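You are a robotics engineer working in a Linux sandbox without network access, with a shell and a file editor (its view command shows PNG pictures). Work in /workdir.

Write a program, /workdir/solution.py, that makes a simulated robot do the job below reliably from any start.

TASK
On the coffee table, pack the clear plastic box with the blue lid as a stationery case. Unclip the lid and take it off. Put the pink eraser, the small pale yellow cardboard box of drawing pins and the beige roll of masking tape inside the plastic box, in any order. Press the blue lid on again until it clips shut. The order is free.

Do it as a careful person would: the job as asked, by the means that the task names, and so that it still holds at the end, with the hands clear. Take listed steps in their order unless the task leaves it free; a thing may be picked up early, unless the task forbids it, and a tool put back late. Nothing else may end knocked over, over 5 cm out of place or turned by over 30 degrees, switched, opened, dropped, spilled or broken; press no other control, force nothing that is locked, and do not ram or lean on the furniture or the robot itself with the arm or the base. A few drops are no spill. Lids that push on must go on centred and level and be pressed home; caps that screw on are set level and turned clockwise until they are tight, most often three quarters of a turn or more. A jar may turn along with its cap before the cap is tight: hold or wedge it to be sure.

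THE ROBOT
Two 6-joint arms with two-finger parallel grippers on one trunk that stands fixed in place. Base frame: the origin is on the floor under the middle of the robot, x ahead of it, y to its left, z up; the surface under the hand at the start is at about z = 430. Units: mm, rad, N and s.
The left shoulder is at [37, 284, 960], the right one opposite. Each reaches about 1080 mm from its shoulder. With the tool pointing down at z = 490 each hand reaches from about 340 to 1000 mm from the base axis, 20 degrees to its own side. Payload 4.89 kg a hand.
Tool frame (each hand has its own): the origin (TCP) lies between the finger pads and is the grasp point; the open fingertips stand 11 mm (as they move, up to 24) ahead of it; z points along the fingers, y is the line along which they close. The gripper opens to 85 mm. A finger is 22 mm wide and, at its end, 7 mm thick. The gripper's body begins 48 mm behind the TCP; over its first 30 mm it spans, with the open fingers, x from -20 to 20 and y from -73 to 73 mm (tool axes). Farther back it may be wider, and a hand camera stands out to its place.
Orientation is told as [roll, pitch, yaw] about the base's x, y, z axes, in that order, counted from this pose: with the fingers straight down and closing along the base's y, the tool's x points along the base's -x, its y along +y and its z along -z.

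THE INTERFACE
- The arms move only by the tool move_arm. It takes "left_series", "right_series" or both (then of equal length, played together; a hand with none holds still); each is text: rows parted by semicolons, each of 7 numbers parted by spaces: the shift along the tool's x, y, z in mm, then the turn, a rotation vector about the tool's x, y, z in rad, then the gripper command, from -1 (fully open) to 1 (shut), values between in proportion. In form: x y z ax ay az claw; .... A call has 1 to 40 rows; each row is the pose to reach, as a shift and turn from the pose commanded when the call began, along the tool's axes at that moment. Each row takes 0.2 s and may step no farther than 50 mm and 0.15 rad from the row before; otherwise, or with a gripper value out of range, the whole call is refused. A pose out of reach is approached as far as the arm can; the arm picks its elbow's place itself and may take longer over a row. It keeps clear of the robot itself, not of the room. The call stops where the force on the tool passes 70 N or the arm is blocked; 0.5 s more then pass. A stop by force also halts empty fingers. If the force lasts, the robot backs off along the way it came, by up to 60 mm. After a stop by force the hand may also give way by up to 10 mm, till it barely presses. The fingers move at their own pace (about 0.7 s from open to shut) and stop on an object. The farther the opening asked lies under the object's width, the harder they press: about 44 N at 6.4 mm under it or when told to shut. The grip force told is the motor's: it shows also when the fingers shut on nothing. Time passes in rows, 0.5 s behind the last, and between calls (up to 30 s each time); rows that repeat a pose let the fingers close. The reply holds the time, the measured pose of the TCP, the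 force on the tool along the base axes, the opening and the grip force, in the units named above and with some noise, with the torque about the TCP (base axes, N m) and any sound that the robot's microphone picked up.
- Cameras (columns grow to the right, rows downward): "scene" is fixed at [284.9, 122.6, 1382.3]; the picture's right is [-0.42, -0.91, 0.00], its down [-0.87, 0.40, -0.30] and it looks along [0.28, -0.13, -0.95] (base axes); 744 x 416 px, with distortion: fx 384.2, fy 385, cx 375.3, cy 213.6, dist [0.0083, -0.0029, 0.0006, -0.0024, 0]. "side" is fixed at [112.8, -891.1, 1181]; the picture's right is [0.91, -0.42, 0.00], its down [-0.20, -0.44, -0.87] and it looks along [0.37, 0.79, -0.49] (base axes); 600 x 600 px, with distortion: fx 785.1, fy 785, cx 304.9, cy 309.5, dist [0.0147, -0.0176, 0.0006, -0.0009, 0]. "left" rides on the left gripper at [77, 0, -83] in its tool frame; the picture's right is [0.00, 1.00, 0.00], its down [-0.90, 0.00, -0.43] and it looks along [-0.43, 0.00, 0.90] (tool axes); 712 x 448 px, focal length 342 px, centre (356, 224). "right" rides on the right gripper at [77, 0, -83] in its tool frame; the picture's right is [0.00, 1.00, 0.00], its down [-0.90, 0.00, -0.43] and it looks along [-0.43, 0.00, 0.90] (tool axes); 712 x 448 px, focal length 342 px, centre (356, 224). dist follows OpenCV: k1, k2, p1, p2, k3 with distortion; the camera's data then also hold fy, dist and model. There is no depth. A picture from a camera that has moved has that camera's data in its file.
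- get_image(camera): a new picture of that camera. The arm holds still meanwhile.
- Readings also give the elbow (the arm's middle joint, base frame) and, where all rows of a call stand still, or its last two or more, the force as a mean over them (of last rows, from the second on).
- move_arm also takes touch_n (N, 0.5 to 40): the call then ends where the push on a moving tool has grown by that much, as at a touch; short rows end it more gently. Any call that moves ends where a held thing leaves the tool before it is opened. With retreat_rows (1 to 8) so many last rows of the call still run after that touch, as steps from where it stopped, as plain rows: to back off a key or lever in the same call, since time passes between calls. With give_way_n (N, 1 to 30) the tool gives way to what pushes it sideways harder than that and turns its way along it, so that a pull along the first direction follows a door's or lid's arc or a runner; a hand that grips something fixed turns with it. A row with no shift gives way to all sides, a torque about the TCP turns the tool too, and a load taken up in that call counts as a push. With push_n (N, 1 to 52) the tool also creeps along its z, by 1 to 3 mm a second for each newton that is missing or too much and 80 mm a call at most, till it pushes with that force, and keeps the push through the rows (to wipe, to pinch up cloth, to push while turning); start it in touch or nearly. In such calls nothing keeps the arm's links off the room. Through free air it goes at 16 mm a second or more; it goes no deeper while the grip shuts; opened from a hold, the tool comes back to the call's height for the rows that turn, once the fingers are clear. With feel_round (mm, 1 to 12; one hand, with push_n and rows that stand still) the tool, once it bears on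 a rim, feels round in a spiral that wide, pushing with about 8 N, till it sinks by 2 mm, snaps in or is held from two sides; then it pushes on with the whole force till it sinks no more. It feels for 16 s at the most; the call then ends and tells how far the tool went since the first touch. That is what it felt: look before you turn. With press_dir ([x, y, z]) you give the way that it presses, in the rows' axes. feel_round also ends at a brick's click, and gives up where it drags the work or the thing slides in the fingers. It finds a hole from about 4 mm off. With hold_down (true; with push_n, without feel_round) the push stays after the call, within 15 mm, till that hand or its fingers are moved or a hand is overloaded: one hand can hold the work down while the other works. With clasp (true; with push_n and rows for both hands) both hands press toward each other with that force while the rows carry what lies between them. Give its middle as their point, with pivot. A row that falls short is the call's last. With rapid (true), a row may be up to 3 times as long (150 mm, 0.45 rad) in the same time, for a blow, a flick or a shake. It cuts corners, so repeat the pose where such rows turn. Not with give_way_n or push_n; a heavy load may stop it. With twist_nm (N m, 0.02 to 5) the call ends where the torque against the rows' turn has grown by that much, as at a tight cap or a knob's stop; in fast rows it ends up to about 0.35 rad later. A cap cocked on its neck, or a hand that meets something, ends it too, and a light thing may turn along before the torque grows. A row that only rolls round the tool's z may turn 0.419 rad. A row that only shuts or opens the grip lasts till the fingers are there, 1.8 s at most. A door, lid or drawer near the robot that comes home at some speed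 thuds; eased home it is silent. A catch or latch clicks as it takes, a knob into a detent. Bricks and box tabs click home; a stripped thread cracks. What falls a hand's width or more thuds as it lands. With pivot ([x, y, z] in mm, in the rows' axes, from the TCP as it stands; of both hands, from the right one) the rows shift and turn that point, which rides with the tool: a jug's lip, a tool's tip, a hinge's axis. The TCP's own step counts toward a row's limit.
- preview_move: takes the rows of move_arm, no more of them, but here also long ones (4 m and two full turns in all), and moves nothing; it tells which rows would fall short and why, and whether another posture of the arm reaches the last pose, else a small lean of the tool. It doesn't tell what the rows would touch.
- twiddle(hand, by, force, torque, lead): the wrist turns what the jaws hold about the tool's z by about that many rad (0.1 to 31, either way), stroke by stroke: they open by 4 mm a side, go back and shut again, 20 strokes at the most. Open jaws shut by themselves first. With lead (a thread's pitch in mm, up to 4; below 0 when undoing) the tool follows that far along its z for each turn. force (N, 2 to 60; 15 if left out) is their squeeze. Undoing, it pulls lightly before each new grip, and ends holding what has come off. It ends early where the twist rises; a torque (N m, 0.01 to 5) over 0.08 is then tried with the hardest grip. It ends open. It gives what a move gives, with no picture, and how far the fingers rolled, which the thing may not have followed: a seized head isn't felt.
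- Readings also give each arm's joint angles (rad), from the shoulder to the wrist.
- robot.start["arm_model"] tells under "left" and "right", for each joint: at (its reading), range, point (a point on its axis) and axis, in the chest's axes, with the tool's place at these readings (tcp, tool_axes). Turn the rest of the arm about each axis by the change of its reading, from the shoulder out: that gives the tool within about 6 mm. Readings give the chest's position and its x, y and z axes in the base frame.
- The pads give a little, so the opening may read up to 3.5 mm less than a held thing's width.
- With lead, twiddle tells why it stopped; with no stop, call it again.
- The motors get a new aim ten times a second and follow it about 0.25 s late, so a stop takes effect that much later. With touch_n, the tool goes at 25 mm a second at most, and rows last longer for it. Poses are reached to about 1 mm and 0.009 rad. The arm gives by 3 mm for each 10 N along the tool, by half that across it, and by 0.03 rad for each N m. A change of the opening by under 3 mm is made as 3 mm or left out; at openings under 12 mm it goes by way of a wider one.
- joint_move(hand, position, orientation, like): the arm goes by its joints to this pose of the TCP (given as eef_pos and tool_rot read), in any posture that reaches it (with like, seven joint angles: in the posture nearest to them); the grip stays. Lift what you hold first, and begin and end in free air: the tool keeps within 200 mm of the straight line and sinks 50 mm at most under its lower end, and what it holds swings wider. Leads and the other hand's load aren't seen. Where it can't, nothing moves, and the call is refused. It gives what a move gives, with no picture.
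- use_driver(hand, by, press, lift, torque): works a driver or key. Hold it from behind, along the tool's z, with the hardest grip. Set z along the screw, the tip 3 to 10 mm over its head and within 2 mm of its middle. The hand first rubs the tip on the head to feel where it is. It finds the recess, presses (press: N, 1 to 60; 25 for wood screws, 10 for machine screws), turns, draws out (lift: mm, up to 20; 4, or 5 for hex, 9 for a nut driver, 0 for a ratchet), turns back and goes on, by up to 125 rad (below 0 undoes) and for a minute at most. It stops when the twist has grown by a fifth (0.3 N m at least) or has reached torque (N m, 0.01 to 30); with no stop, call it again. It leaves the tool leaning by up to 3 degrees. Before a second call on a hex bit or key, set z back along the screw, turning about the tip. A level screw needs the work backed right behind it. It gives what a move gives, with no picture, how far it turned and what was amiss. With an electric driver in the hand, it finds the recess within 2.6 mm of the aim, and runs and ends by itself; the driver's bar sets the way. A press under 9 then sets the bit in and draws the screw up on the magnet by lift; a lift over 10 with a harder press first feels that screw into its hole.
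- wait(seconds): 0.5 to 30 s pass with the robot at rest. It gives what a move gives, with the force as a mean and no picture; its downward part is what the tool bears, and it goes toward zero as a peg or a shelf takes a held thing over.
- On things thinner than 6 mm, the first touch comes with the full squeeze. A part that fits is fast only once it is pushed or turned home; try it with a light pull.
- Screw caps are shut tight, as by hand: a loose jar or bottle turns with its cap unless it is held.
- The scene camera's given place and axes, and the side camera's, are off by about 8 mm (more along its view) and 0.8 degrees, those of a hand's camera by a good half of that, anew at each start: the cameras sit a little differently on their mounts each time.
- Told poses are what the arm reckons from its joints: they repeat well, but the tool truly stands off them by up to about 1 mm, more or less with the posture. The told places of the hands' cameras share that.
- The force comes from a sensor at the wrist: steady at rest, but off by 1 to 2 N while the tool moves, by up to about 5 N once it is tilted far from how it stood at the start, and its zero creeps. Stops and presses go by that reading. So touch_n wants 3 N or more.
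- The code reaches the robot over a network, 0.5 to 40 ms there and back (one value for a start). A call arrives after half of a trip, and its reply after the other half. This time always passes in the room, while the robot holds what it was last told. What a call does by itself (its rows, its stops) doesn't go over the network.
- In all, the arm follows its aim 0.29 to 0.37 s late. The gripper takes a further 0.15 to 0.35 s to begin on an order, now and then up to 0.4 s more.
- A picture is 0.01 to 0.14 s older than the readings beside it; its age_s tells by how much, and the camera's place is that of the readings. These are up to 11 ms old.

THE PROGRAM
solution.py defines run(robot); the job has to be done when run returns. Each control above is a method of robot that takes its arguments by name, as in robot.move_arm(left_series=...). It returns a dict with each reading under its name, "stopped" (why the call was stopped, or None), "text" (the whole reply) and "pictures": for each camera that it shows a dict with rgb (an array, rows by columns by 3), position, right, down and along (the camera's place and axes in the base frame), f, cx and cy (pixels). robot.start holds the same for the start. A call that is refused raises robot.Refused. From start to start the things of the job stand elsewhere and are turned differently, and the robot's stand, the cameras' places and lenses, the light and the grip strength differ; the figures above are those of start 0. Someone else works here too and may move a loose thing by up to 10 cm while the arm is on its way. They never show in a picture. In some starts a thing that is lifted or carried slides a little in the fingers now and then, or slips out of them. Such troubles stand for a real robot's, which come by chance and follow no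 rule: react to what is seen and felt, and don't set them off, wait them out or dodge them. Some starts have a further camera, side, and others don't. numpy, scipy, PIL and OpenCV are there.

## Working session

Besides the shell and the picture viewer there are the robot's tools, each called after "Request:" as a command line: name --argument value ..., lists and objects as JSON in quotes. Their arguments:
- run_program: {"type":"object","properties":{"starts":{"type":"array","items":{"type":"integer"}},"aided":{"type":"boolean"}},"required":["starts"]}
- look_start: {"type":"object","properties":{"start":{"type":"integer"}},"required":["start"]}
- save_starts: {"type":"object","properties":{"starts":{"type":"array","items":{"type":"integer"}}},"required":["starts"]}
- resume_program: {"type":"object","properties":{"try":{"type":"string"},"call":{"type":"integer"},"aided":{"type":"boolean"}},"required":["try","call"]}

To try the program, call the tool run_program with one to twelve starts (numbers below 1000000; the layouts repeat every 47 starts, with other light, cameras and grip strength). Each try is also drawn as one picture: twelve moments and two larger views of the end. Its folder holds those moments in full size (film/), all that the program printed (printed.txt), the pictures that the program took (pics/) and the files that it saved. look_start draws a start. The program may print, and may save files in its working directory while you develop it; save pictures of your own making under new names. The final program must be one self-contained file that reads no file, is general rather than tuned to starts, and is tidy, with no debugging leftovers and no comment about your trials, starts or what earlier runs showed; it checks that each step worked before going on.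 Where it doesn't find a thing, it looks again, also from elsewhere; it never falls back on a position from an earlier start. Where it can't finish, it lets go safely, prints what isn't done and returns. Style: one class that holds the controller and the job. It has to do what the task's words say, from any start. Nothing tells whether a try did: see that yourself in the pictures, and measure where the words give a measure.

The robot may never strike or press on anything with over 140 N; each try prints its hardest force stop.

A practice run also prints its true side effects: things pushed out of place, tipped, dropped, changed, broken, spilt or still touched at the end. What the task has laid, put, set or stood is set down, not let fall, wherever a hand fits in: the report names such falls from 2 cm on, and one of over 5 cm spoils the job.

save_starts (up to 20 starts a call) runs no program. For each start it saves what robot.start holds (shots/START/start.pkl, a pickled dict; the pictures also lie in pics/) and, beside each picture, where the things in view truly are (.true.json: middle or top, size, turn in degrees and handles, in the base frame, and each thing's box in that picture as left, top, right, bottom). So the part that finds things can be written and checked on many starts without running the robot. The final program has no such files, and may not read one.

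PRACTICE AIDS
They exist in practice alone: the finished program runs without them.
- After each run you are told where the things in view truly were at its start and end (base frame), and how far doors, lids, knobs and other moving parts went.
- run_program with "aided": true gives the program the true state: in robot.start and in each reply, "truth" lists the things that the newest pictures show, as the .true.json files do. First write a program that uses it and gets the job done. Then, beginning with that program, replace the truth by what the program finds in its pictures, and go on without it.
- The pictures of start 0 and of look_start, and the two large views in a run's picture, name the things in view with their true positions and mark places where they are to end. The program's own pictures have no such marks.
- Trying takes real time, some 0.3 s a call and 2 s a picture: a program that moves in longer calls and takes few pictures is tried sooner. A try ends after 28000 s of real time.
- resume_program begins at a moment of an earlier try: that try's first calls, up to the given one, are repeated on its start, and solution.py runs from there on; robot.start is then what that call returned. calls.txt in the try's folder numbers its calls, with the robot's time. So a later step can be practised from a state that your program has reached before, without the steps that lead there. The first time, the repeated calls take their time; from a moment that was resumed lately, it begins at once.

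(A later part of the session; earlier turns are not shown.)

```bash
cd /workdir && cat src/f_job.py; cat dev/log.py dev/aid.py; cat build.sh ed.py
```

```text
    # ------------------------------------------------------------------ handling

    def close_in(self, hand, name, grasp, opening, distances=(110.0, 45.0)):
        """Nears a grasp in stages and looks at the thing at each; returns the grasp's pose."""
        self.take_turn(hand)
        for distance in distances:
            self.travel(hand, self.backed(self.place[name] @ grasp, distance), opening)
            self.confirm(hand, name)
        return self.place[name] @ grasp

    def grip(self, hand, name, grasp, width, opening):
        """Closes the fingers to the opening and checks that they hold something of that width."""
        before = self.opening[hand]
        self.set_jaws(hand, opening)
        self.load[hand], self.grasp[hand], self.width[hand] = name, grasp, width
        if not self.holds(hand):
            self.withdraw(hand, before if self.gap(hand) > 5.0 else opening)
            raise StepFailed(f"the fingers missed the {name}")

    def holds(self, hand):
        return self.reading[hand + "_gripper_force"] > 4 and abs(self.gap(hand) - self.width[hand]) < 4.5

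    def check_hold(self, hand):
        if not self.holds(hand):
            raise StepFailed(f"the {self.load[hand]} slipped out of the fingers")

    def withdraw(self, hand, opening, distance=70.0):
        self.set_jaws(hand, opening)
        self.load[hand] = None
        self.line(hand, self.backed(self.tool(hand), distance), step=15.0)

    def carry(self, hand, place, clearance=CARRY_HEIGHT):
        """Brings the held thing, with its foot at the given height, to above the place."""
        goal = self.raised(place, clearance + self.size[self.load[hand]][2] - place[2, 3]) @ self.grasp[hand]
        self.travel(hand, goal, height=goal[2, 3])
        self.check_hold(hand)

    def set_down(self, hand, place):
        """Sets the held thing on the table."""
        name = self.load[hand]
        self.carry(hand, place)
        if name == LID:
            self.check_lid_in_hand(hand)
        pose = place @ self.grasp[hand]
        early = (self.guarded(hand, self.raised(pose, 12.0), touch=5.0)
                 or self.guarded(hand, self.raised(pose, 1.0 if name == LID else -1.0), step=2.0) > 7.0)
        self.check_hold(hand)
        if early:
            self.blocked.append(place)
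            raise StepFailed(f"something lies where the {name} was to be set down")
        self.put(name, place)
        self.withdraw(hand, self.width[hand] + 14.0)

    def pinch_lid(self, hand, grasp):
        """Feels for the lid's recess with one finger and pinches the rim.

        The fingertips come forward as they close; they must not rub on a loose lid, which would tip.
        """
        pose = self.close_in(hand, LID, grasp, PINCH_OPENING)
        self.line(hand, self.backed(pose, 9.0), step=12.0)
        if not 0 < self.guarded(hand, self.backed(pose, -5.0), touch=3.0, step=1.5) < 8.0:
            raise StepFailed("the lid's recess is not where it was seen")
        growth = self.fingertip(RIM_WIDTH) - self.fingertip(PINCH_OPENING)
        self.line(hand, self.backed(self.tool(hand), growth + (-0.2 if self.clipped else 0.9)), step=2.0)
        self.grip(hand, LID, grasp, RIM_WIDTH, 0.0)

    def hold_box(self):
        """Takes the box round its body with the right hand."""
        grasp = self.body_grasp()
        if not self.can_hold(self.place[BOX]):
            raise StepFailed("the right hand does not reach round the box")
        self.take_turn("right")
        self.travel("right", self.backed(self.place[BOX] @ grasp, 80.0), OPEN)
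        self.confirm("right", LID if self.clipped else BOX)
        pose = self.place[BOX] @ grasp
        self.line("right", self.backed(pose, 62.0), step=12.0)
        if self.guarded("right", pose, touch=6.0) > 6.0:
            raise StepFailed("the fingers met something on their way round the box")
        self.grip("right", BOX, grasp, BOX_WAIST, 0.0)

    def shift_box(self, place):
        """Slides the box to the place, after taking aside what lies in its way."""
        self.blocked = self.straight(self.place[BOX], place, 40.0)
        for name in self.in_the_way(place):
            hand, _ = self.pick(name)
            self.set_down(hand, self.place_for_load(hand))
        self.blocked = []
        hand = self.slider(place) or "left"
        if hand == "right":
            self.hold_box()
        else:
            self.pinch_lid("left", self.rim_grasp())
        box, start = self.place[BOX], self.aim[hand]
        goal = place @ np.linalg.inv(box) @ start
        self.line(hand, self.raised(start, 1.5), self.raised(goal, 1.5), goal, step=8.0)
        reached = self.tool(hand) @ np.linalg.inv(start) @ box
        self.put(BOX, self.flat(*reached[:2, 3], BOX_TOP, self.yaw(reached)))
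        self.shifted = self.place[BOX] @ np.linalg.inv(box) @ self.shifted
        self.check_hold(hand)
        self.withdraw(hand, self.width[hand] + 20.0, 80.0)

    def let_go(self):
        """Frees both hands after a step has failed: what they still carry is set down."""
        for hand in HANDS:
            name = self.load[hand]
            if name == BOX or (name == LID and self.clipped):
                self.withdraw(hand, self.width[hand] + 28.0, 90.0)
            elif name is not None and not self.holds(hand):
                self.place[name] = self.tool(hand) @ np.linalg.inv(self.grasp[hand])
                self.lost.add(name)
                self.withdraw(hand, self.width[hand] + 5.0)
            elif name is None and self.tool(hand)[2, 3] < TRAVEL_HEIGHT - 20:
                self.line(hand, self.backed(self.tool(hand), 80.0), step=15.0)
        for hand in HANDS:
            if self.load[hand] is not None:
                self.take_turn(hand)
                self.set_down(hand, self.place_for_load(hand))

    def persist(self, step, *arguments):
        """Runs a step, and runs it again as long as it fails."""
        for _ in range(TRIES):
            try:
                self.let_go()
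                return step(*arguments)
            except (StepFailed, self.robot.Refused) as failure:
                print(f"Trying again: {failure}.")
                reason = failure
        raise StepFailed(reason)

    # ------------------------------------------------------------------ the job

    def unclip(self):
        """Holds the box down and pulls the lid off; the lid stays in the left hand."""
        self.hold_box()
        self.pinch_lid("left", self.rim_grasp(-25.0))
        self.line("left", self.raised(self.aim["left"], 24.0), step=2.0, loaded=True)
        self.check_hold("left")
        if self.clipped:
            raise StepFailed("the lid did not come off")
        self.withdraw("right", OPEN, 120.0)
        self.park("right")

    def take_lid_off(self):
        self.inspect(LID)
        if self.clipped:
            place = self.work_place()
            if place is not self.place[BOX]:
                self.shift_box(place)
                self.inspect(LID)
            self.unclip()
        elif self.room_for(self.apply(self.place[LID], self.outline(LID)), [LID]) > 5:
            return
        else:
            self.pinch_lid(*self.lid_grasp())
        hand = "left" if self.load["left"] else "right"
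        self.set_down(hand, self.place_for_load(hand))
        self.take_lid_off()

    def pick(self, name):
        """Takes a small thing; returns the hand and whether the thing can go into the box so."""
        options = self.grasps(name)
        if not options:
            raise StepFailed(f"no hand can take the {name}")
        hand, grasp, across, opening, fit = options[0]
        pose = self.close_in(hand, name, grasp, opening)
        self.line(hand, self.backed(pose, 32.0), step=12.0)
        if self.guarded(hand, pose) > 3.0:
            raise StepFailed(f"the fingers met something beside the {name}")
        skew = (np.arctan2(grasp[1, 1], grasp[0, 1]) + np.pi / 4) % (np.pi / 2) - np.pi / 4
        self.grip(hand, name, self.flat(0, 0, 0, -skew) @ grasp, across, across - SQUEEZE)
        return hand, fit

    def pack(self, name):
        for _ in range(3):
            for thing in (BOX, name):
                if thing in self.lost:
                    self.search(thing)
            if self.in_box(self.place[name]):
                self.packed.append(name)
                return
            if not self.hands_reaching_in(self.place[BOX]):
                self.inspect(BOX)
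                self.shift_box(self.work_place())
            hand, fit = self.pick(name)
            if fit:
                self.put_in(hand)
                return
            self.set_down(hand, self.place_for_load(hand))
        raise StepFailed(f"the {name} cannot be held so that it goes into the box")

    def hover(self, hand, place, clearance=CARRY_HEIGHT):
        """Brings the held thing over a place in the box's frame, following the box if that has moved."""
        for _ in range(4):
            before = self.place[BOX]
            self.carry(hand, before @ place, clearance)
            if not self.spot(BOX, self.shoot(hand), before[:3, 3]):
                self.line(hand, self.raised(self.aim[hand] @ self.pose((50.0, 0, 0)), 130.0))
                if not self.spot(BOX, self.shoot(hand), before[:3, 3]):
                    self.lost.add(BOX)
                    raise StepFailed("the box is no longer where it was")
            elif self.apart(before, self.place[BOX])[0] < 15:
                return
        raise StepFailed("the box does not stay in its place")

    def put_in(self, hand):
        """Sets the held thing on the box's floor."""
        name = self.load[hand]
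        _, width, height = self.size[name]
        slot, now = self.slot(name), self.roll(hand, self.aim[hand])
        ways = self.ways_in(hand, name, self.grasp[hand], self.place[BOX])
        self.grasp[hand] = min(ways, key=lambda way: abs(self.roll(hand, self.place[BOX] @ slot @ way) - now))
        self.hover(hand, slot)
        pose = self.place[BOX] @ slot @ self.grasp[hand]
        self.line(hand, self.raised(pose, BOX_TOP + 8.0 - BOX_FLOOR), step=8.0)
        left_over = self.guarded(hand, self.raised(pose, -1.0), step=4.0)
        self.check_hold(hand)
        if left_over > SIZE[BOX][2] - 12.0 - height:
            raise StepFailed(f"the {name} does not go into the box")
        self.packed.append(name)
        self.withdraw(hand, width + 5.0, 80.0)
        if name == TAPE and left_over < 6.0:
            self.push_to_end(hand)

    def push_to_end(self, nearest):
        """Slides the tape to the near end of the box with the shut fingers, to make room for the rest."""
        box, width = self.place[BOX], self.size[TAPE][1]
        tips = BOX_FLOOR + 6.0 + self.fingertip(0) - BOX_TOP
        ways = [(hand, [box @ self.downward((along, 0, tips), yaw)
                        for along in (SLOT[TAPE][0] + width / 2 + 13.0, width + 9.0 - BOX_END)])
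                for hand in HANDS for yaw in (np.pi / 2, -np.pi / 2)]
        ways = [way for way in ways if all(self.reaches(way[0], pose, 90.0) for pose in way[1])]
        if not ways:
            return
        hand, (start, end) = min(ways, key=lambda way: 10 * (way[0] != nearest) + self.apart(self.aim[way[0]], way[1][0])[1])
        self.take_turn(hand)
        self.travel(hand, self.raised(start, 80.0), 0.0)
        self.set_jaws(hand, 0.0)
        self.line(hand, self.raised(start, 30.0), step=12.0)
        if self.guarded(hand, start) < 4.0:
            self.guarded(hand, end, step=4.0)
            self.line(hand, self.pose(4.0 * box[:3, 0]) @ self.aim[hand], step=4.0)
        self.line(hand, self.raised(self.aim[hand], 90.0), step=15.0)

    def lay_lid_on(self):
        """Hooks the lid over one end of the box, then over one side, and lets it down level."""
        hand, grasp = self.lid_grasp()
        self.pinch_lid(hand, grasp)
        side = np.sign(grasp[1, 3])
        self.hover(hand, self.flat(0, -LOOK_PAST * side, LID_OVER_BOX, 0), BOX_TOP + 12.0)
        self.check_lid_in_hand(hand)
        seat = self.raised(self.place[BOX], LID_OVER_BOX)
        self.carry(hand, seat, BOX_TOP + 12.0)

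        def hinged(point, shift, turn):
            hinge = self.pose(np.add(point, shift), np.radians(turn)) @ self.pose(np.negative(point))
            return seat @ hinge @ self.grasp[hand]

        tab, skirt = (83.0, 0.0, -27.0), (0.0, 47.0 * side, -17.0)
        self.line(hand, hinged(tab, (4, 0, 28), (0, 6, 0)), step=8.0)
        if self.guarded(hand, hinged(tab, (4, 0, 14), (0, 6, 0)), step=2.0) > 2:
            raise StepFailed("the lid's tab does not pass the end of the box")
        self.line(hand, *(hinged(tab, (along, 0, 14), (0, 6, 0)) for along in (-5.5, -5.5, -4)), step=2.0)
        self.line(hand, hinged(skirt, (-4, 4.5 * side, 14), (-12 * side, 0, 0)), step=5.0)
        self.guarded(hand, hinged(skirt, (-4, 4.5 * side, 4), (-12 * side, 0, 0)), step=2.0)
        self.line(hand, hinged(skirt, (-4, -4 * side, 4), (-12 * side, 0, 0)), step=2.0)
        self.line(hand, hinged(skirt, (-4, -4 * side, 3), (0, 0, 0)), step=5.0)
        self.check_hold(hand)
        self.place[LID] = seat @ self.pose((-4, -4 * side, 0))
        self.withdraw(hand, PINCH_OPENING)

    def press_lid(self):
        """Presses the middle of the lid with the shut fingers, harder step by step, till it snaps."""
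        tips = (0, 0, self.fingertip(0) - LID_RECESS)
        hand, grasp = next((hand, self.downward(tips, yaw)) for hand in HANDS for yaw in (0.0, np.pi)
                           if self.reaches(hand, self.place[LID] @ self.downward(tips, yaw), 90.0))
        pose = self.close_in(hand, LID, grasp, 0.0, distances=(90.0,))
        self.line(hand, self.backed(pose, 20.0), step=15.0)
        self.guarded(hand, self.backed(pose, -5.0), touch=3.0, step=2.0)
        if abs(self.tool(hand)[2, 3] - tips[2] - BOX_TOP - LID_OVER_BOX - 1.0) < 4.0:
            for _ in range(12):
                if self.clipped or self.force(hand)[2] > MOST_PRESS:
                    break
                self.line(hand, self.backed(self.aim[hand], -2.0), step=1.0, loaded=True)
        self.line(hand, self.backed(self.aim[hand], 110.0), step=10.0)
        if not self.clipped:
            raise StepFailed("the lid does not clip")

    def shut_box(self):
        if BOX in self.lost:
            self.search(BOX)
        self.inspect(LID)
        if not self.clipped:
            self.lay_lid_on()
            self.inspect(LID)
            lid = self.place[LID]
            if lid[2, 2] < np.cos(0.06) or abs(lid[2, 3] - BOX_TOP - LID_OVER_BOX) > 6.0:
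                raise StepFailed("the lid does not sit level on the box")
            self.press_lid()

    def return_box(self):
        """Slides the box back if it was shifted far."""
        self.inspect(LID)
        home = np.linalg.inv(self.shifted) @ self.place[BOX]
        distance, angle = self.apart(home, self.place[BOX])
        if distance > 30.0 or angle > 0.3:
            way = [place for place in self.straight(self.place[BOX], home, 5.0) if self.slider(place)]
            if not way or self.apart(way[-1], home)[0] > 30.0:
                raise StepFailed("no hand reaches to slide the box back")
            self.shift_box(way[-1])

    def leave(self):
        """Puts down what a hand may still hold, right where it is, and takes both hands away."""
        for hand in HANDS:
            if self.load[hand] is not None:
                self.guarded(hand, self.raised(self.aim[hand], TABLE + 25.0 - self.aim[hand][2, 3]))
                self.withdraw(hand, self.width[hand] + 14.0)
        for hand in HANDS * 2:
            with contextlib.suppress(StepFailed):
                self.park(hand)

    def run(self):
        steps = [("find the things", self.survey), ("take the lid off", self.take_lid_off),
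                 *((f"pack the {name}", self.pack, name) for name in SMALL_THINGS),
                 ("clip the lid on", self.shut_box), ("put the box back", self.return_box)]
        try:
            while steps:
                self.persist(*steps[0][1:])
                steps.pop(0)
        except StepFailed as failure:
            print(f"Giving up: {failure}. Not done: {', '.join(step[0] for step in steps)}.")
            with contextlib.suppress(StepFailed):
                self.let_go()
        self.leave()


class Dev(StationeryPacker):
    NAMES = {ERASER: "pink eraser", PINS: "drawing pin box", TAPE: "masking tape roll", BOX: "food box", LID: "lid"}

    def __init__(self, robot):
        self.truth, self.log, self.tag = {}, [], "start"
        super().__init__(robot)
        self.learn(robot.start)

    def learn(self, reply):
        self.fresh = {t["name"]: t for t in reply.get("truth") or [] if "centre" in t}
        self.truth.update(self.fresh)

    def note(self, reply):
        super().note(reply)
        for line in reply["text"].splitlines():
            if line.startswith(("heard", "left hand out", "right hand out")) or (line.startswith("stopped") and "as was asked" not in line):
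                print("   t%.1f" % reply["time"], line[:170])

    def shoot(self, camera):
        reply = self.robot.get_image(camera=camera)
        self.learn(reply)
        return self.view_of(camera, reply["pictures"][camera])

    def view_of(self, camera, picture):
        view = super().view_of(camera, picture)
        import sys
        frames, f = [], sys._getframe()
        while f:
            frames.append(f.f_code.co_name + (":" + str(f.f_locals["name"]) if "name" in f.f_locals and f.f_code.co_name in ("confirm", "inspect", "search") else "")); f = f.f_back
        view["truth"] = self.fresh
        if camera in HANDS and self.load[camera]: view["grasp"] = self.grasp[camera]
        self.log.append(dict({k: v for k, v in view.items() if k != "rgb"}, png=cv2.imencode(".png", view["rgb"])[1], stack=frames[:8],
                             place=dict(self.place), packed=list(self.packed), clipped=self.clipped, mount=dict(self.mount), time=self.reading["time"]))
        return view

    def true_pose(self, name, table=None):
        t = (self.truth if table is None else table).get(self.NAMES[name])
        return t and self.flat(*t["centre"][:2], t["foot_top_z"][1], np.radians(t["yaw"]))

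    def tell(self, label):
        box = self.true_pose(BOX)
        if box is None:
            return
        if box[:3, 0] @ self.place.get(BOX, box)[:3, 0] < 0:
            box = box @ self.flat(0, 0, 0, np.pi)
        text = "box %s y%d" % (box[:2, 3], np.degrees(self.yaw(box)))
        for name in (LID, TAPE, ERASER, PINS):
            t = self.truth.get(self.NAMES[name])
            if t:
                rel = np.linalg.inv(box) @ self.true_pose(name)
                text += " | %s (%.0f %.0f) y%.0f t%d z%.0f-%.0f" % (name[:4], *rel[:2, 3], np.degrees(self.yaw(rel)), t["tilt"], *t["foot_top_z"])
        print("t%.0f" % self.reading["time"], label, text)

    def save(self):
        import pickle
        pickle.dump(self.log, open("views.pkl", "wb"))


class Aided(Dev):
    def locate(self, name, view, near=None):
        pose = self.true_pose(name, view["truth"])
        if pose is None and name == LID and self.clipped and "food box" in view["truth"]:
            return self.raised(self.true_pose(BOX, view["truth"]), 7)
        if pose is not None and name != BOX and view["truth"][self.NAMES[name]]["tilt"] > 3:
            print("   TILTED", view["truth"][self.NAMES[name]])
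        return pose

    def find_tray(self, views):
        box = self.true_pose(BOX) @ self.flat(0, 0, 0, np.pi)
        self.table = box
        return self.apply(box, (48, -420, 0))[:2]

    def on_table(self, points):
        local = self.apply(np.linalg.inv(self.table), points)
        return local[:, 0].min() > (-250 if self.table[0, 3] > 880 else -175) and local[:, 0].max() < 215 and local[:, 1].max() < 270

    def put_in(self, hand):
        name = self.load[hand]
        super().put_in(hand)
        self.travel(hand, self.raised(self.aim[hand], 50), OPEN)
        self.shoot(hand)
        self.tell("after " + name)

    def grip(self, hand, name, grasp, width, opening):
        super().grip(hand, name, grasp, width, opening)
        print("t%.0f" % self.reading["time"], "grip", hand, name, "gap", self.gap(hand), self.reading[hand + "_gripper_force"])

    def check_lid_in_hand(self, hand):
        super().check_lid_in_hand(hand)
        want = self.tool(hand) @ np.linalg.inv(self.grasp[hand])
        t = self.truth["lid"]
        print("   lid in hand: expected", want[:3, 3].round(1), "true", t["centre"], t["foot_top_z"], t["tilt"])

    def guarded(self, hand, goal, touch=4.0, step=5.0):
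        left = super().guarded(hand, goal, touch, step)
        if left:
            import sys
            print("   touch in", sys._getframe(1).f_code.co_name, hand, "left %.1f" % left, self.tool(hand)[:3, 3].round(1))
        return left

    def press_lid(self):
        self.tell("laid")
        super().press_lid()


def run(robot):
    job = Aided(robot)
    try:
        job.run()
        job.tell("end")
    finally:
        job.save()
#!/bin/bash
cd /workdir
cat src/[a-f]_*.py "$@" > solution.py
python -c "import ast;ast.parse(open('solution.py').read())"
def sub(p,a,b,cnt=1):
    s=open(p).read(); assert a in s,(p,a); open(p,'w').write(s.replace(a,b))
def between(p,a,b,new):
    s=open(p).read(); i=s.index(a); j=s.index(b,i) if b else len(s); open(p,'w').write(s[:i]+new+s[j:])
H,G,M,L,P,J=('src/'+n+'.py' for n in 'a_head b_geom c_move d_look e_plan f_job'.split())
```

Request:
run_program --starts '[36,9,1,33,37,12,46,0,7]' --aided true

```text
start 36: the program ran to its end; ended at 315 s after 184 calls; force stops 0; side effects: none; picture: runs/023_start36/film.png
truly, at the start (base frame, mm): food box middle [915.0, -120.0, 460.0], turned -135.0 degrees; pink eraser middle [890.0, -329.0, 435.0], turned 167.0 degrees; drawing pin box middle [830.0, -54.0, 440.0], turned -167.0 degrees; masking tape roll middle [733.0, 114.0, 439.0], turned -148.0 degrees
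truly, at the end (base frame, mm): food box middle [913.0, -131.0, 460.0], turned -135.0 degrees; pink eraser middle [949.0, -97.0, 439.0], turned 135.0 degrees; food box top [913.0, -131.0, 434.0], turned -135.0 degrees; drawing pin box middle [923.0, -121.0, 444.0], turned 135.0 degrees; masking tape roll middle [882.0, -162.0, 443.0], turned 156.0 degrees
truly, parts that move: hearth-side leaf support slides from 0 (shut) to 150 (open) mm: 0 at the start, 0 to 0 on the way, 0 at the end; hearth-side table leaf turns from 0 (shut) to 90 (open) degrees: -0 at the start, -0 to -0 on the way, -0 at the end
t63 grip left box of pins gap 59.5 6.6
t98 grip right box gap 77.1 36.8
t117 grip right box gap 77.1 37.4
   touch in pinch_lid left left 3.2 [791.9 -61.3 516.2]
t130 grip left lid gap 12.0 37.1
   t133.2 heard: pop
   lid in hand: expected [ 684.3 -145.2  532.8] true [683.0, -145.0, 524.0] [515.0, 533.0] 0
t173 grip right masking tape gap 52.0 16.9
t197 after masking tape box [838. -77.] y45 | lid (-157 61) y-90 t0 z440-457 | mask (-44 -0) y111 t0 z434-452 | eras (-141 -215) y122 t0 z430-441 | box  (-36 135) y-180 t0 z430-450
t206 grip right eraser gap 19.2 6.4
   touch in put_in right left 2.1 [866.6 -50.  463.6]
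t220 after eraser box [838. -77.] y45 | lid (-157 61) y-90 t0 z440-457 | mask (-44 -0) y111 t0 z434-452 | eras (49 -2) y90 t0 z434-445 | box  (-36 135) y-180 t0 z430-450
t229 grip right box of pins gap 39.7 7.3
   touch in put_in right left 4.9 [847.7 -66.9 468.3]
t243 after box of pins box [837. -78.] y45 | lid (-156 61) y-90 t0 z440-457 | mask (-44 -0) y112 t0 z434-452 | eras (49 -2) y90 t0 z434-445 | box  (14 -0) y90 t0 z434-454
   touch in pinch_lid right left 3.8 [ 653.1 -174.2  475.6]
t254 grip right lid gap 12.0 37.2
   lid in hand: expected [ 905.8 -144.4  529.1] true [904.0, -146.0, 520.0] [510.0, 529.0] 1
t277 laid box [836. -85.] y45 | lid (1 -1) y-180 t0 z482-499 | mask (-43 -1) y112 t0 z434-452 | eras (49 -2) y90 t0 z434-445 | box  (15 -1) y90 t0 z434-454
   touch in press_lid right left 5.9 [838.  -85.  519.6]
   t289.4 heard: snap
t303 grip right box gap 76.8 36.7
t315 end box [837. -85.] y45 | lid (-0 0) y-180 t0 z481-498 | mask (-43 -1) y112 t0 z434-452 | eras (49 -2) y90 t0 z434-445 | box  (15 -1) y90 t0 z434-454

start 9: the program ran to its end; ended at 292 s after 175 calls; force stops 0; side effects: none; picture: runs/023_start9/film.png
truly, at the start (base frame, mm): food box middle [904.0, 33.0, 460.0], turned -135.0 degrees; pink eraser middle [772.0, -187.0, 435.0], turned -65.0 degrees; drawing pin box middle [774.0, 35.0, 440.0], turned -135.0 degrees; masking tape roll middle [729.0, 153.0, 439.0], turned -103.0 degrees
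truly, at the end (base frame, mm): food box middle [829.0, -57.0, 460.0], turned -135.0 degrees; pink eraser middle [865.0, -23.0, 439.0], turned -46.0 degrees; food box top [829.0, -57.0, 434.0], turned -135.0 degrees; drawing pin box middle [845.0, -43.0, 456.0], turned 134.0 degrees; masking tape roll middle [819.0, -67.0, 443.0], turned 36.0 degrees
truly, parts that move: hearth-side leaf support slides from 0 (shut) to 150 (open) mm: 0 at the start, 0 to 0 on the way, 0 at the end; hearth-side table leaf turns from 0 (shut) to 90 (open) degrees: -0 at the start, -0 to -0 on the way, -0 at the end
t84 grip right box gap 77.2 42.1
t103 grip right box gap 76.9 42.2
   touch in pinch_lid left left 3.6 [781.  -44.3 516.6]
t116 grip left lid gap 11.9 43.8
   t119.5 heard: pop
   lid in hand: expected [900.9 155.6 532.8] true [901.0, 155.0, 524.0] [515.0, 533.0] 1
Trying again: the masking tape has moved.
Trying again: the masking tape has moved.
t167 grip left masking tape gap 51.5 16.4
   t168.7 stopped in row 7 (left hand): the held thing left the tool; the commanded pose is now the measured one
Trying again: the left arm was stopped on its way.
t181 grip left masking tape gap 51.5 16.5
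   touch in put_in left left 10.6 [816.9 -64.1 469.8]
t197 after masking tape box [829. -57.] y45 | lid (198 99) y91 t0 z440-457 | mask (-14 -0) y-9 t0 z434-452 | eras (-132 -52) y-110 t0 z430-441 | box  (26 104) y-180 t0 z430-450
t213 grip right eraser gap 19.1 10.7
   touch in put_in right left 2.2 [856.3 -28.7 463.9]
t226 after eraser box [829. -57.] y45 | lid (198 99) y91 t0 z440-457 | mask (-14 -0) y-9 t0 z434-452 | eras (49 -1) y-90 t0 z434-445 | box  (26 104) y-180 t0 z430-450
t239 grip left box of pins gap 59.7 7.2
t264 grip right box of pins gap 39.6 8.8
   touch in put_in right left 18.6 [839.2 -46.9 482. ]
t276 after box of pins box [829. -57.] y45 | lid (198 99) y91 t0 z440-457 | mask (-14 -0) y-9 t0 z434-452 | eras (49 -1) y-91 t0 z434-445 | box  (21 -1) y89 t51 z434-478
Trying again: no hand can take the lid.
Trying again: no hand can take the lid.
Trying again: no hand can take the lid.
Trying again: no hand can take the lid.
Trying again: no hand can take the lid.
Trying again: no hand can take the lid.
Giving up: no hand can take the lid. Not done: clip the lid on, put the box back.
t292 end box [829. -57.] y45 | lid (198 99) y91 t0 z440-457 | mask (-14 -0) y-9 t0 z434-452 | eras (49 -1) y-91 t0 z434-445 | box  (21 -1) y89 t51 z434-478

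start 1: the program ran to its end; ended at 285 s after 167 calls; force stops 0; side effects: none; picture: runs/023_start1/film.png
truly, at the start (base frame, mm): food box middle [662.0, -40.0, 460.0], turned -180.0 degrees; pink eraser middle [578.0, 50.0, 435.0], turned -42.0 degrees; drawing pin box middle [459.0, -113.0, 440.0], turned -7.0 degrees; masking tape roll middle [809.0, 115.0, 439.0], turned 156.0 degrees; tied bunch of tulips middle [690.0, -430.0, 678.0], turned 180.0 degrees; lid middle [662.0, -40.0, 489.0], turned -180.0 degrees; glass jar with ribbon middle [690.0, -430.0, 521.0], turned 155.0 degrees; frosted candle glass middle [605.0, -410.0, 472.0], turned -180.0 degrees
truly, at the end (base frame, mm): food box middle [653.0, -45.0, 460.0], turned -180.0 degrees; pink eraser middle [703.0, -46.0, 439.0], turned -90.0 degrees; drawing pin box middle [669.0, -47.0, 444.0], turned -90.0 degrees; masking tape roll middle [610.0, -44.0, 443.0], turned 82.0 degrees; tied bunch of tulips middle [690.0, -430.0, 678.0], turned 180.0 degrees; frosted candle glass middle [605.0, -410.0, 472.0], turned -180.0 degrees; glass jar with ribbon middle [690.0, -430.0, 521.0], turned 155.0 degrees; round silver tray middle [710.0, -460.0, 441.0], turned 180.0 degrees
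truly, parts that move: hearth-side table leaf turns from 0 (shut) to 90 (open) degrees: -0 at the start, -0 to -0 on the way, -0 at the end; sofa-side table leaf turns from 0 (shut) to 90 (open) degrees: -0 at the start, -0 to -0 on the way, -0 at the end
t86 grip right box gap 76.8 32.9
   touch in pinch_lid left left 3.5 [637.9   1.6 516.5]
t101 grip left lid gap 12.0 33.5
   t104.2 heard: pop
   lid in hand: expected [ 661.8 -180.9  533.3] true [661.0, -181.0, 525.0] [516.0, 533.0] 0
t141 grip left masking tape gap 51.5 17.7
   touch in put_in left left 0.8 [647.6 -40.5 457.9]
t166 after masking tape box [659. -41.] y0 | lid (3 -140) y180 t0 z440-457 | mask (-44 1) y81 t0 z434-452 | eras (-81 91) y-42 t0 z430-441 | box  (-200 -72) y-7 t0 z430-450
t176 grip left eraser gap 19.2 9.3
   touch in put_in left left 0.8 [698.  -41.6 462.4]
t189 after eraser box [659. -41.] y0 | lid (3 -140) y180 t0 z440-457 | mask (-44 1) y81 t0 z434-452 | eras (49 -1) y-90 t0 z434-445 | box  (-200 -72) y-7 t0 z430-450
t203 grip right box of pins gap 39.5 10.9
   touch in put_in right left 4.6 [673.6 -41.6 468. ]
t216 after box of pins box [655. -41.] y0 | lid (7 -140) y180 t0 z440-457 | mask (-43 1) y82 t0 z434-452 | eras (50 -1) y-90 t0 z434-445 | box  (16 -2) y-90 t0 z434-454
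   touch in pinch_lid left left 3.4 [ 661.  -138.6  475.2]
t238 grip left lid gap 12.0 32.5
   lid in hand: expected [ 658.6 -135.4  529.9] true [660.0, -135.0, 521.0] [511.0, 530.0] 1
t261 laid box [652. -45.] y0 | lid (0 0) y-180 t0 z482-499 | mask (-44 2) y82 t0 z434-452 | eras (49 0) y-90 t0 z434-445 | box  (16 -2) y-90 t0 z434-454
   touch in press_lid left left 5.0 [651.6 -45.  518.8]
   t274.2 heard: snap
t285 end box [653. -45.] y0 | lid (0 0) y-180 t0 z481-498 | mask (-43 1) y82 t0 z434-452 | eras (50 -1) y-90 t0 z434-445 | box  (16 -2) y-90 t0 z434-454

start 33: the program ran to its end; ended at 303 s after 175 calls; force stops 0; side effects: none; picture: runs/023_start33/film.png
truly, at the start (base frame, mm): food box middle [808.0, -13.0, 460.0], turned -135.0 degrees; pink eraser middle [888.0, -206.0, 435.0], turned -132.0 degrees; drawing pin box middle [639.0, 233.0, 440.0], turned -75.0 degrees; masking tape roll middle [539.0, 75.0, 439.0], turned -119.0 degrees; lid middle [808.0, -13.0, 489.0], turned -135.0 degrees; hearth-side table leaf middle [629.0, -248.0, 298.0], turned to -0.0 degrees (shut 0.0, open 90.0); tied bunch of tulips middle [1103.0, -269.0, 678.0], turned -135.0 degrees
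truly, at the end (base frame, mm): food box middle [803.0, -24.0, 460.0], turned -135.0 degrees; pink eraser middle [838.0, 10.0, 439.0], turned -46.0 degrees; drawing pin box middle [814.0, -14.0, 444.0], turned -46.0 degrees; masking tape roll middle [772.0, -55.0, 443.0], turned -146.0 degrees
truly, parts that move: hearth-side table leaf turns from 0 (shut) to 90 (open) degrees: -0 at the start, -0 to -0 on the way, -0 at the end; sofa-side table leaf turns from 0 (shut) to 90 (open) degrees: -0 at the start, -0 to -0 on the way, -0 at the end
t86 grip right box gap 77.2 39.7
   touch in pinch_lid left left 3.4 [ 7.601e+02 -5.000e-01  5.164e+02]
t101 grip left lid gap 11.9 39.8
   t103.8 heard: pop
   lid in hand: expected [709.  114.5 534.6] true [709.0, 115.0, 526.0] [516.0, 535.0] 1
t140 grip left masking tape gap 52.1 17.8
   touch in put_in left left 1.6 [798.1 -22.8 459. ]
t167 after masking tape box [805. -16.] y45 | lid (25 161) y-180 t0 z440-457 | mask (-43 -1) y169 t0 z434-452 | eras (-76 -193) y-177 t0 z430-441 | box  (59 293) y-120 t0 z430-450
Trying again: the eraser has moved.
Trying again: the eraser has moved.
t187 grip right eraser gap 19.2 10.0
   touch in put_in right left 0.7 [835.4   7.1 464.2]
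t201 after eraser box [805. -16.] y45 | lid (25 161) y-180 t0 z440-457 | mask (-43 -1) y169 t0 z434-452 | eras (49 1) y-90 t0 z434-445 | box  (59 293) y-120 t0 z430-450
t211 grip right box of pins gap 39.7 10.7
   touch in put_in right left 3.6 [815.4  -5.6 467. ]
t225 after box of pins box [804. -17.] y45 | lid (26 161) y-180 t0 z440-457 | mask (-44 -0) y169 t0 z434-452 | eras (48 0) y-90 t0 z434-445 | box  (15 -1) y-90 t0 z434-454
   touch in pinch_lid right left 2.9 [678.6 145.2 474.9]
t245 grip right lid gap 11.9 40.3
   lid in hand: expected [870.6 -84.3 529.6] true [871.0, -85.0, 521.0] [512.0, 530.0] 0
t269 laid box [803. -23.] y45 | lid (-1 -1) y-180 t0 z482-499 | mask (-44 -0) y169 t0 z434-452 | eras (48 -0) y-91 t0 z434-445 | box  (14 -1) y-90 t0 z434-454
   touch in press_lid left left 5.6 [804.1 -23.6 519.3]
   t291.5 heard: snap
t303 end box [803. -24.] y45 | lid (-0 -0) y-180 t0 z481-498 | mask (-44 -0) y169 t0 z434-452 | eras (49 -1) y-91 t0 z434-445 | box  (15 -1) y-91 t0 z434-454

start 37: the program ran to its end; ended at 302 s after 175 calls; force stops 0; side effects: none; picture: runs/023_start37/film.png
truly, at the start (base frame, mm): food box middle [811.0, -87.0, 460.0], turned -135.0 degrees; pink eraser middle [815.0, -334.0, 435.0], turned -100.0 degrees; drawing pin box middle [810.0, -210.0, 440.0], turned 57.0 degrees; masking tape roll middle [795.0, 251.0, 439.0], turned -110.0 degrees; lid middle [811.0, -87.0, 489.0], turned -135.0 degrees; frosted candle glass middle [1032.0, -389.0, 472.0], turned -135.0 degrees; tied bunch of tulips middle [1107.0, -343.0, 678.0], turned -135.0 degrees; hearth-side table leaf middle [629.0, -319.0, 298.0], turned to -0.0 degrees (shut 0.0, open 90.0)
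truly, at the end (base frame, mm): food box middle [810.0, -92.0, 460.0], turned -137.0 degrees; pink eraser middle [848.0, -56.0, 439.0], turned -44.0 degrees; food box top [810.0, -92.0, 434.0], turned -137.0 degrees; drawing pin box middle [821.0, -82.0, 444.0], turned 132.0 degrees; masking tape roll middle [778.0, -120.0, 443.0], turned 36.0 degrees
truly, parts that move: hearth-side table leaf turns from 0 (shut) to 90 (open) degrees: -0 at the start, -0 to -0 on the way, -0 at the end; sofa-side table leaf turns from 0 (shut) to 90 (open) degrees: -0 at the start, -0 to -0 on the way, -0 at the end
t88 grip right box gap 77.2 43.7
   touch in pinch_lid left left 4.0 [764.6 -73.6 516.9]
t103 grip left lid gap 12.0 44.2
   t105.7 heard: pop
   lid in hand: expected [698.3  27.1 534. ] true [698.0, 27.0, 525.0] [516.0, 534.0] 0
t141 grip left masking tape gap 51.6 16.7
t178 after masking tape box [809. -87.] y43 | lid (-4 160) y-178 t0 z440-457 | mask (-43 1) y-7 t0 z434-452 | eras (-164 -185) y-143 t0 z430-441 | box  (-83 -91) y14 t0 z430-450
t193 grip right eraser gap 19.2 7.7
t207 after eraser box [809. -87.] y43 | lid (-4 160) y-178 t0 z440-457 | mask (-43 1) y-7 t0 z434-452 | eras (50 0) y-90 t0 z434-445 | box  (-83 -91) y14 t0 z430-450
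t217 grip right box of pins gap 39.6 11.9
   touch in put_in right left 2.4 [823.  -80.4 467.6]
t230 after box of pins box [809. -87.] y43 | lid (-4 160) y-178 t0 z440-457 | mask (-43 1) y-7 t0 z434-452 | eras (52 0) y-86 t0 z434-445 | box  (15 -0) y90 t0 z434-454
   touch in pinch_lid right left 3.2 [666.5  57.4 475.2]
t250 grip right lid gap 12.0 44.0
   lid in hand: expected [ 874.7 -156.1  529.9] true [875.0, -156.0, 521.0] [512.0, 530.0] 1
t274 laid box [809. -92.] y43 | lid (0 0) y-180 t0 z482-499 | mask (-42 1) y-7 t0 z434-452 | eras (52 -0) y-87 t0 z434-445 | box  (16 -1) y89 t0 z434-454
   touch in press_lid right left 5.2 [809.9 -91.5 518.9]
   t291.4 heard: snap
t302 end box [810. -92.] y43 | lid (-0 0) y-180 t0 z481-498 | mask (-42 1) y-7 t0 z434-452 | eras (52 0) y-87 t0 z434-445 | box  (15 -0) y89 t0 z434-454

start 12: the program ran to its end; ended at 286 s after 178 calls; force stops 0; side effects: none; picture: runs/023_start12/film.png
truly, at the start (base frame, mm): food box middle [588.0, 136.0, 460.0], turned -135.0 degrees; pink eraser middle [696.0, 59.0, 435.0], turned 21.0 degrees; drawing pin box middle [498.0, 31.0, 440.0], turned -136.0 degrees; masking tape roll middle [474.0, 304.0, 439.0], turned -135.0 degrees; lid middle [588.0, 136.0, 489.0], turned -135.0 degrees; tied bunch of tulips middle [884.0, -120.0, 678.0], turned -135.0 degrees; frosted candle glass middle [810.0, -166.0, 472.0], turned -135.0 degrees; glass jar with ribbon middle [884.0, -120.0, 521.0], turned -160.0 degrees
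truly, at the end (base frame, mm): food box middle [588.0, 124.0, 460.0], turned -124.0 degrees; pink eraser middle [614.0, 165.0, 439.0], turned -34.0 degrees; drawing pin box middle [596.0, 137.0, 444.0], turned 145.0 degrees; masking tape roll middle [563.0, 88.0, 443.0], turned 178.0 degrees; lid middle [588.0, 124.0, 489.0], turned -124.0 degrees
truly, parts that move: hearth-side table leaf turns from 0 (shut) to 90 (open) degrees: -0 at the start, -0 to -0 on the way, -0 at the end; sofa-side table leaf turns from 0 (shut) to 90 (open) degrees: -0 at the start, -0 to -0 on the way, -0 at the end
   touch in pinch_lid left left 3.8 [558.2 166.  516.7]
t79 grip left lid gap 12.0 40.5
t105 grip right box gap 76.8 40.1
   touch in pinch_lid left left 3.6 [540.1 139.3 516.6]
t118 grip left lid gap 12.0 40.7
   t121.0 heard: pop
   lid in hand: expected [434.5 192.3 534.4] true [434.0, 193.0, 526.0] [517.0, 535.0] 0
t154 grip left masking tape gap 52.0 18.5
   touch in put_in left left 1.5 [582.8 124.7 458.7]
t178 after masking tape box [587. 133.] y56 | lid (-36 159) y-90 t0 z440-457 | mask (-43 -0) y122 t0 z434-452 | eras (-0 -132) y-35 t0 z430-441 | box  (-134 17) y168 t0 z430-450
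t186 grip left eraser gap 19.2 7.0
   touch in put_in left left 0.5 [608.2 165.1 462.1]
t200 after eraser box [586. 131.] y56 | lid (-34 159) y-90 t0 z440-457 | mask (-44 -1) y122 t0 z434-452 | eras (48 1) y-90 t0 z434-445 | box  (-132 17) y168 t0 z430-450
t212 grip right box of pins gap 39.6 7.6
   touch in put_in right left 4.5 [596.1 143.1 467.4]
t226 after box of pins box [586. 130.] y56 | lid (-33 160) y-90 t0 z440-457 | mask (-44 -1) y122 t0 z434-452 | eras (48 1) y-90 t0 z434-445 | box  (14 0) y89 t0 z434-454
   touch in pinch_lid left left 3.8 [412.1 156.4 475.6]
t241 grip left lid gap 12.0 40.8
   lid in hand: expected [664.1  76.7 530.5] true [665.0, 78.0, 521.0] [512.0, 530.0] 0
t264 laid box [587. 125.] y56 | lid (0 0) y-180 t0 z482-499 | mask (-44 -1) y122 t0 z434-452 | eras (48 1) y-90 t0 z434-445 | box  (15 -1) y89 t0 z434-454
   touch in press_lid left left 5.7 [586.9 124.1 519.4]
   t276.7 heard: snap
t286 end box [588. 124.] y56 | lid (0 0) y-180 t0 z481-498 | mask (-44 1) y122 t0 z434-452 | eras (49 1) y-90 t0 z434-445 | box  (15 1) y89 t0 z434-454

start 46: the program ran to its end; ended at 260 s after 171 calls; force stops 0; side effects: food box/cap on the floor; picture: runs/023_start46/film.png
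truly, at the start (base frame, mm): food box middle [609.0, 185.0, 460.0], turned -135.0 degrees; pink eraser middle [762.0, -196.0, 435.0], turned 77.0 degrees; drawing pin box middle [416.0, 80.0, 440.0], turned -12.0 degrees; masking tape roll middle [683.0, 375.0, 439.0], turned -97.0 degrees; tied bunch of tulips middle [905.0, -71.0, 678.0], turned -135.0 degrees; lid middle [609.0, 185.0, 489.0], turned -135.0 degrees; frosted candle glass middle [831.0, -117.0, 472.0], turned -135.0 degrees; glass jar with ribbon middle [905.0, -71.0, 521.0], turned -160.0 degrees; hearth-side leaf support middle [734.0, -143.0, 395.0], slid to 0.0 (shut 0.0, open 150.0); round silver tray middle [940.0, -78.0, 441.0], turned -135.0 degrees
truly, at the end (base frame, mm): food box middle [610.0, 185.0, 460.0], turned -125.0 degrees; pink eraser middle [762.0, -196.0, 435.0], turned 77.0 degrees; food box top [610.0, 185.0, 434.0], turned -125.0 degrees; drawing pin box middle [416.0, 80.0, 440.0], turned -12.0 degrees; masking tape roll middle [683.0, 375.0, 439.0], turned -97.0 degrees
truly, parts that move: hearth-side leaf support slides from 0 (shut) to 150 (open) mm: 0 at the start, 0 to 0 on the way, 0 at the end; hearth-side table leaf turns from 0 (shut) to 90 (open) degrees: -0 at the start, -0 to -0 on the way, -0 at the end
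   touch in pinch_lid left left 3.4 [578.8 215.3 516.4]
t79 grip left lid gap 12.2 35.1
t105 grip right box gap 77.1 34.4
   touch in pinch_lid left left 3.4 [560.5 189.1 516.4]
t118 grip left lid gap 12.2 35.1
   t120.7 heard: pop
   t134.2 stopped in row 8 (left hand): the held thing left the tool; the commanded pose is now the measured one
Trying again: the left arm was stopped on its way.
   t136.1 heard: thud
Trying again: the lid is nowhere to be seen.
Trying again: the lid is nowhere to be seen.
Trying again: the lid is nowhere to be seen.
Trying again: the lid is nowhere to be seen.
Trying again: the lid is nowhere to be seen.
Giving up: the lid is nowhere to be seen. Not done: take the lid off, pack the masking tape, pack the eraser, pack the box of pins, clip the lid on, put the box back.
t260 end box [610. 185.] y54 | lid (0 0) y-180 t0 z481-498 | mask (198 49) y-152 t0 z430-448 | eras (-225 -343) y22 t0 z430-441 | box  (-197 99) y-67 t0 z430-450

start 0: the program ran to its end; ended at 242 s after 151 calls; force stops 0; side effects: none; picture: runs/023_start0/film.png
truly, at the start (base frame, mm): food box middle [644.0, -63.0, 460.0], turned -135.0 degrees; pink eraser middle [790.0, -119.0, 435.0], turned 116.0 degrees; drawing pin box middle [564.0, 16.0, 440.0], turned -146.0 degrees; masking tape roll middle [477.0, 157.0, 439.0], turned -19.0 degrees; tied bunch of tulips middle [940.0, -319.0, 678.0], turned -135.0 degrees; frosted candle glass middle [866.0, -365.0, 472.0], turned -135.0 degrees; glass jar with ribbon middle [940.0, -319.0, 521.0], turned -160.0 degrees; lid middle [644.0, -63.0, 489.0], turned -135.0 degrees; hearth-side leaf support middle [734.0, -214.0, 395.0], slid to 0.0 (shut 0.0, open 150.0); round silver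 tray middle [975.0, -326.0, 441.0], turned -135.0 degrees; hearth-side table leaf middle [629.0, -319.0, 298.0], turned to -0.0 degrees (shut 0.0, open 90.0); marble coaster middle [1053.0, -283.0, 462.0], turned -103.0 degrees
truly, at the end (base frame, mm): food box middle [641.0, -65.0, 460.0], turned -135.0 degrees; pink eraser middle [676.0, -31.0, 439.0], turned 135.0 degrees; food box top [641.0, -65.0, 434.0], turned -135.0 degrees; drawing pin box middle [652.0, -55.0, 444.0], turned 135.0 degrees; masking tape roll middle [609.0, -95.0, 443.0], turned -53.0 degrees
truly, parts that move: hearth-side leaf support slides from 0 (shut) to 150 (open) mm: 0 at the start, 0 to 0 on the way, 0 at the end; hearth-side table leaf turns from 0 (shut) to 90 (open) degrees: -0 at the start, -0 to -0 on the way, -0 at the end
rip left lid gap 12.2 43.4
   t96.6 heard: pop
   lid in hand: expected [630.  149.2 533.5] true [630.0, 149.0, 523.0] [511.0, 535.0] 2
   touch in set_down left left 0.6 [617.  101.1 478.5]
t131 grip left masking tape gap 52.1 21.6
t156 after masking tape box [642. -65.] y45 | lid (142 161) y-90 t0 z440-457 | mask (-44 1) y-98 t0 z434-452 | eras (66 -143) y71 t0 z430-441 | box  (2 112) y169 t0 z430-450
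t170 grip right eraser gap 19.4 9.9
   touch in put_in right left 0.7 [669.6 -37.4 462.5]
t182 after eraser box [641. -65.] y45 | lid (143 160) y-90 t0 z440-457 | mask (-44 1) y-98 t0 z434-452 | eras (49 -1) y90 t0 z434-445 | box  (3 112) y169 t0 z430-450
t192 grip right box of pins gap 39.5 11.6
   touch in put_in right left 5.8 [648.6 -51.3 471. ]
t206 after box of pins box [641. -65.] y45 | lid (143 160) y-90 t0 z440-457 | mask (-44 1) y-98 t0 z434-452 | eras (49 -1) y90 t0 z434-445 | box  (15 -1) y90 t0 z434-454
   touch in pinch_lid left left 3.4 [598.  118.2 475.3]
t222 grip left lid gap 12.2 43.7
   t225.1 stopped in row 14 (left hand): the held thing left the tool; the commanded pose is now the measured one
Trying again: the left arm was stopped on its way.
   TILTED {'name': 'lid', 'centre': [794.0, -79.0, 438.0], 'size': [170.0, 98.0, 17.0], 'yaw': -109.0, 'tilt': 180, 'foot_top_z': [430.0, 447.0]}
   TILTED {'name': 'lid', 'centre': [794.0, -79.0, 438.0], 'size': [170.0, 98.0, 17.0], 'yaw': -109.0, 'tilt': 180, 'foot_top_z': [430.0, 447.0]}
Trying again: no hand can take the lid.
   TILTED {'name': 'lid', 'centre': [794.0, -79.0, 438.0], 'size': [170.0, 98.0, 17.0], 'yaw': -109.0, 'tilt': 180, 'foot_top_z': [430.0, 447.0]}
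Trying again: no hand can take the lid.
   TILTED {'name': 'lid', 'centre': [794.0, -79.0, 438.0], 'size': [170.0, 98.0, 17.0], 'yaw': -109.0, 'tilt': 180, 'foot_top_z': [430.0, 447.0]}
Trying again: no hand can take the lid.
   TILTED {'name': 'lid', 'centre': [794.0, -79.0, 438.0], 'size': [170.0, 98.0, 17.0], 'yaw': -109.0, 'tilt': 180, 'foot_top_z': [430.0, 447.0]}
Trying again: no hand can take the lid.
   TILTED {'name': 'lid', 'centre': [794.0, -79.0, 438.0], 'size': [170.0, 98.0, 17.0], 'yaw': -109.0, 'tilt': 180, 'foot_top_z': [430.0, 447.0]}
Trying again: no hand can take the lid.
Giving up: no hand can take the lid. Not done: clip the lid on, put the box back.
t242 end box [641. -65.] y45 | lid (98 -118) y-154 t180 z430-447 | mask (-44 1) y-98 t0 z434-452 | eras (49 -1) y90 t0 z434-445 | box  (15 -1) y90 t0 z434-454

start 7: the program ran to its end; ended at 304 s after 192 calls; force stops 0; side effects: none; picture: runs/023_start7/film.png
truly, at the start (base frame, mm): food box middle [706.0, -71.0, 460.0], turned -135.0 degrees; pink eraser middle [858.0, -116.0, 435.0], turned 97.0 degrees; drawing pin box middle [482.0, 1.0, 440.0], turned 109.0 degrees; masking tape roll middle [750.0, 148.0, 439.0], turned 53.0 degrees; lid middle [706.0, -71.0, 489.0], turned -135.0 degrees; tied bunch of tulips middle [1002.0, -327.0, 678.0], turned -135.0 degrees; frosted candle glass middle [928.0, -373.0, 472.0], turned -135.0 degrees; glass jar with ribbon middle [1002.0, -327.0, 521.0], turned -160.0 degrees; hearth-side table leaf middle [699.0, -319.0, 298.0], turned to -0.0 degrees (shut 0.0, open 90.0)
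truly, at the end (base frame, mm): food box middle [700.0, -82.0, 460.0], turned -135.0 degrees; pink eraser middle [734.0, -46.0, 439.0], turned 135.0 degrees; drawing pin box middle [710.0, -71.0, 444.0], turned 134.0 degrees; masking tape roll middle [670.0, -113.0, 443.0], turned 35.0 degrees
truly, parts that move: hearth-side table leaf turns from 0 (shut) to 90 (open) degrees: -0 at the start, -0 to -0 on the way, -0 at the end; sofa-side table leaf turns from 0 (shut) to 90 (open) degrees: -0 at the start, -0 to -0 on the way, -0 at the end
t82 grip right box gap 76.9 42.5
   touch in pinch_lid left left 3.7 [658.2 -58.8 516.7]
t95 grip left lid gap 12.0 43.0
   t98.1 heard: pop
   lid in hand: expected [635.9  56.1 534.6] true [636.0, 57.0, 525.0] [517.0, 534.0] 0
t133 grip left masking tape gap 51.7 21.4
   t134.8 stopped in row 6 (left hand): the held thing left the tool; the commanded pose is now the measured one
Trying again: the left arm was stopped on its way.
t148 grip left masking tape gap 52.1 20.5
t172 after masking tape box [702. -74.] y45 | lid (46 139) y-180 t0 z440-457 | mask (-44 -1) y-10 t0 z434-452 | eras (81 -140) y52 t0 z430-441 | box  (-103 209) y64 t0 z430-450
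t186 grip right eraser gap 19.1 7.3
   touch in put_in right left 1.4 [729.6 -46.7 463.3]
t199 after eraser box [702. -74.] y45 | lid (46 139) y-180 t0 z440-457 | mask (-44 -1) y-10 t0 z434-452 | eras (49 1) y90 t0 z434-445 | box  (-103 209) y64 t0 z430-450
t215 grip left box of pins gap 39.7 7.4
   touch in put_in left left 4.5 [713.  -63.6 467.8]
t227 after box of pins box [701. -76.] y45 | lid (48 140) y-180 t0 z440-457 | mask (-45 -1) y-10 t0 z434-452 | eras (48 1) y90 t0 z434-445 | box  (15 1) y90 t0 z434-454
   touch in pinch_lid left left 3.9 [604.8  86.9 475.7]
t241 grip left lid gap 12.0 42.6
   t241.9 stopped in row 4 (left hand): the held thing left the tool; the commanded pose is now the measured one
Trying again: the left arm was stopped on its way.
   touch in pinch_lid left left 3.8 [600.1  89.7 475.8]
t258 grip left lid gap 12.0 43.2
   lid in hand: expected [ 768.4 -141.4  529.9] true [768.0, -142.0, 520.0] [512.0, 529.0] 0
t281 laid box [700. -82.] y45 | lid (-0 0) y-180 t0 z482-499 | mask (-44 0) y-10 t0 z434-452 | eras (49 1) y90 t0 z434-445 | box  (15 1) y89 t0 z434-454
   touch in press_lid left left 5.9 [699.7 -82.2 519.7]
   t293.6 heard: snap
t304 end box [700. -82.] y45 | lid (-0 0) y-180 t0 z481-498 | mask (-43 -1) y-10 t0 z434-452 | eras (49 1) y90 t0 z434-445 | box  (15 1) y89 t0 z434-454
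```

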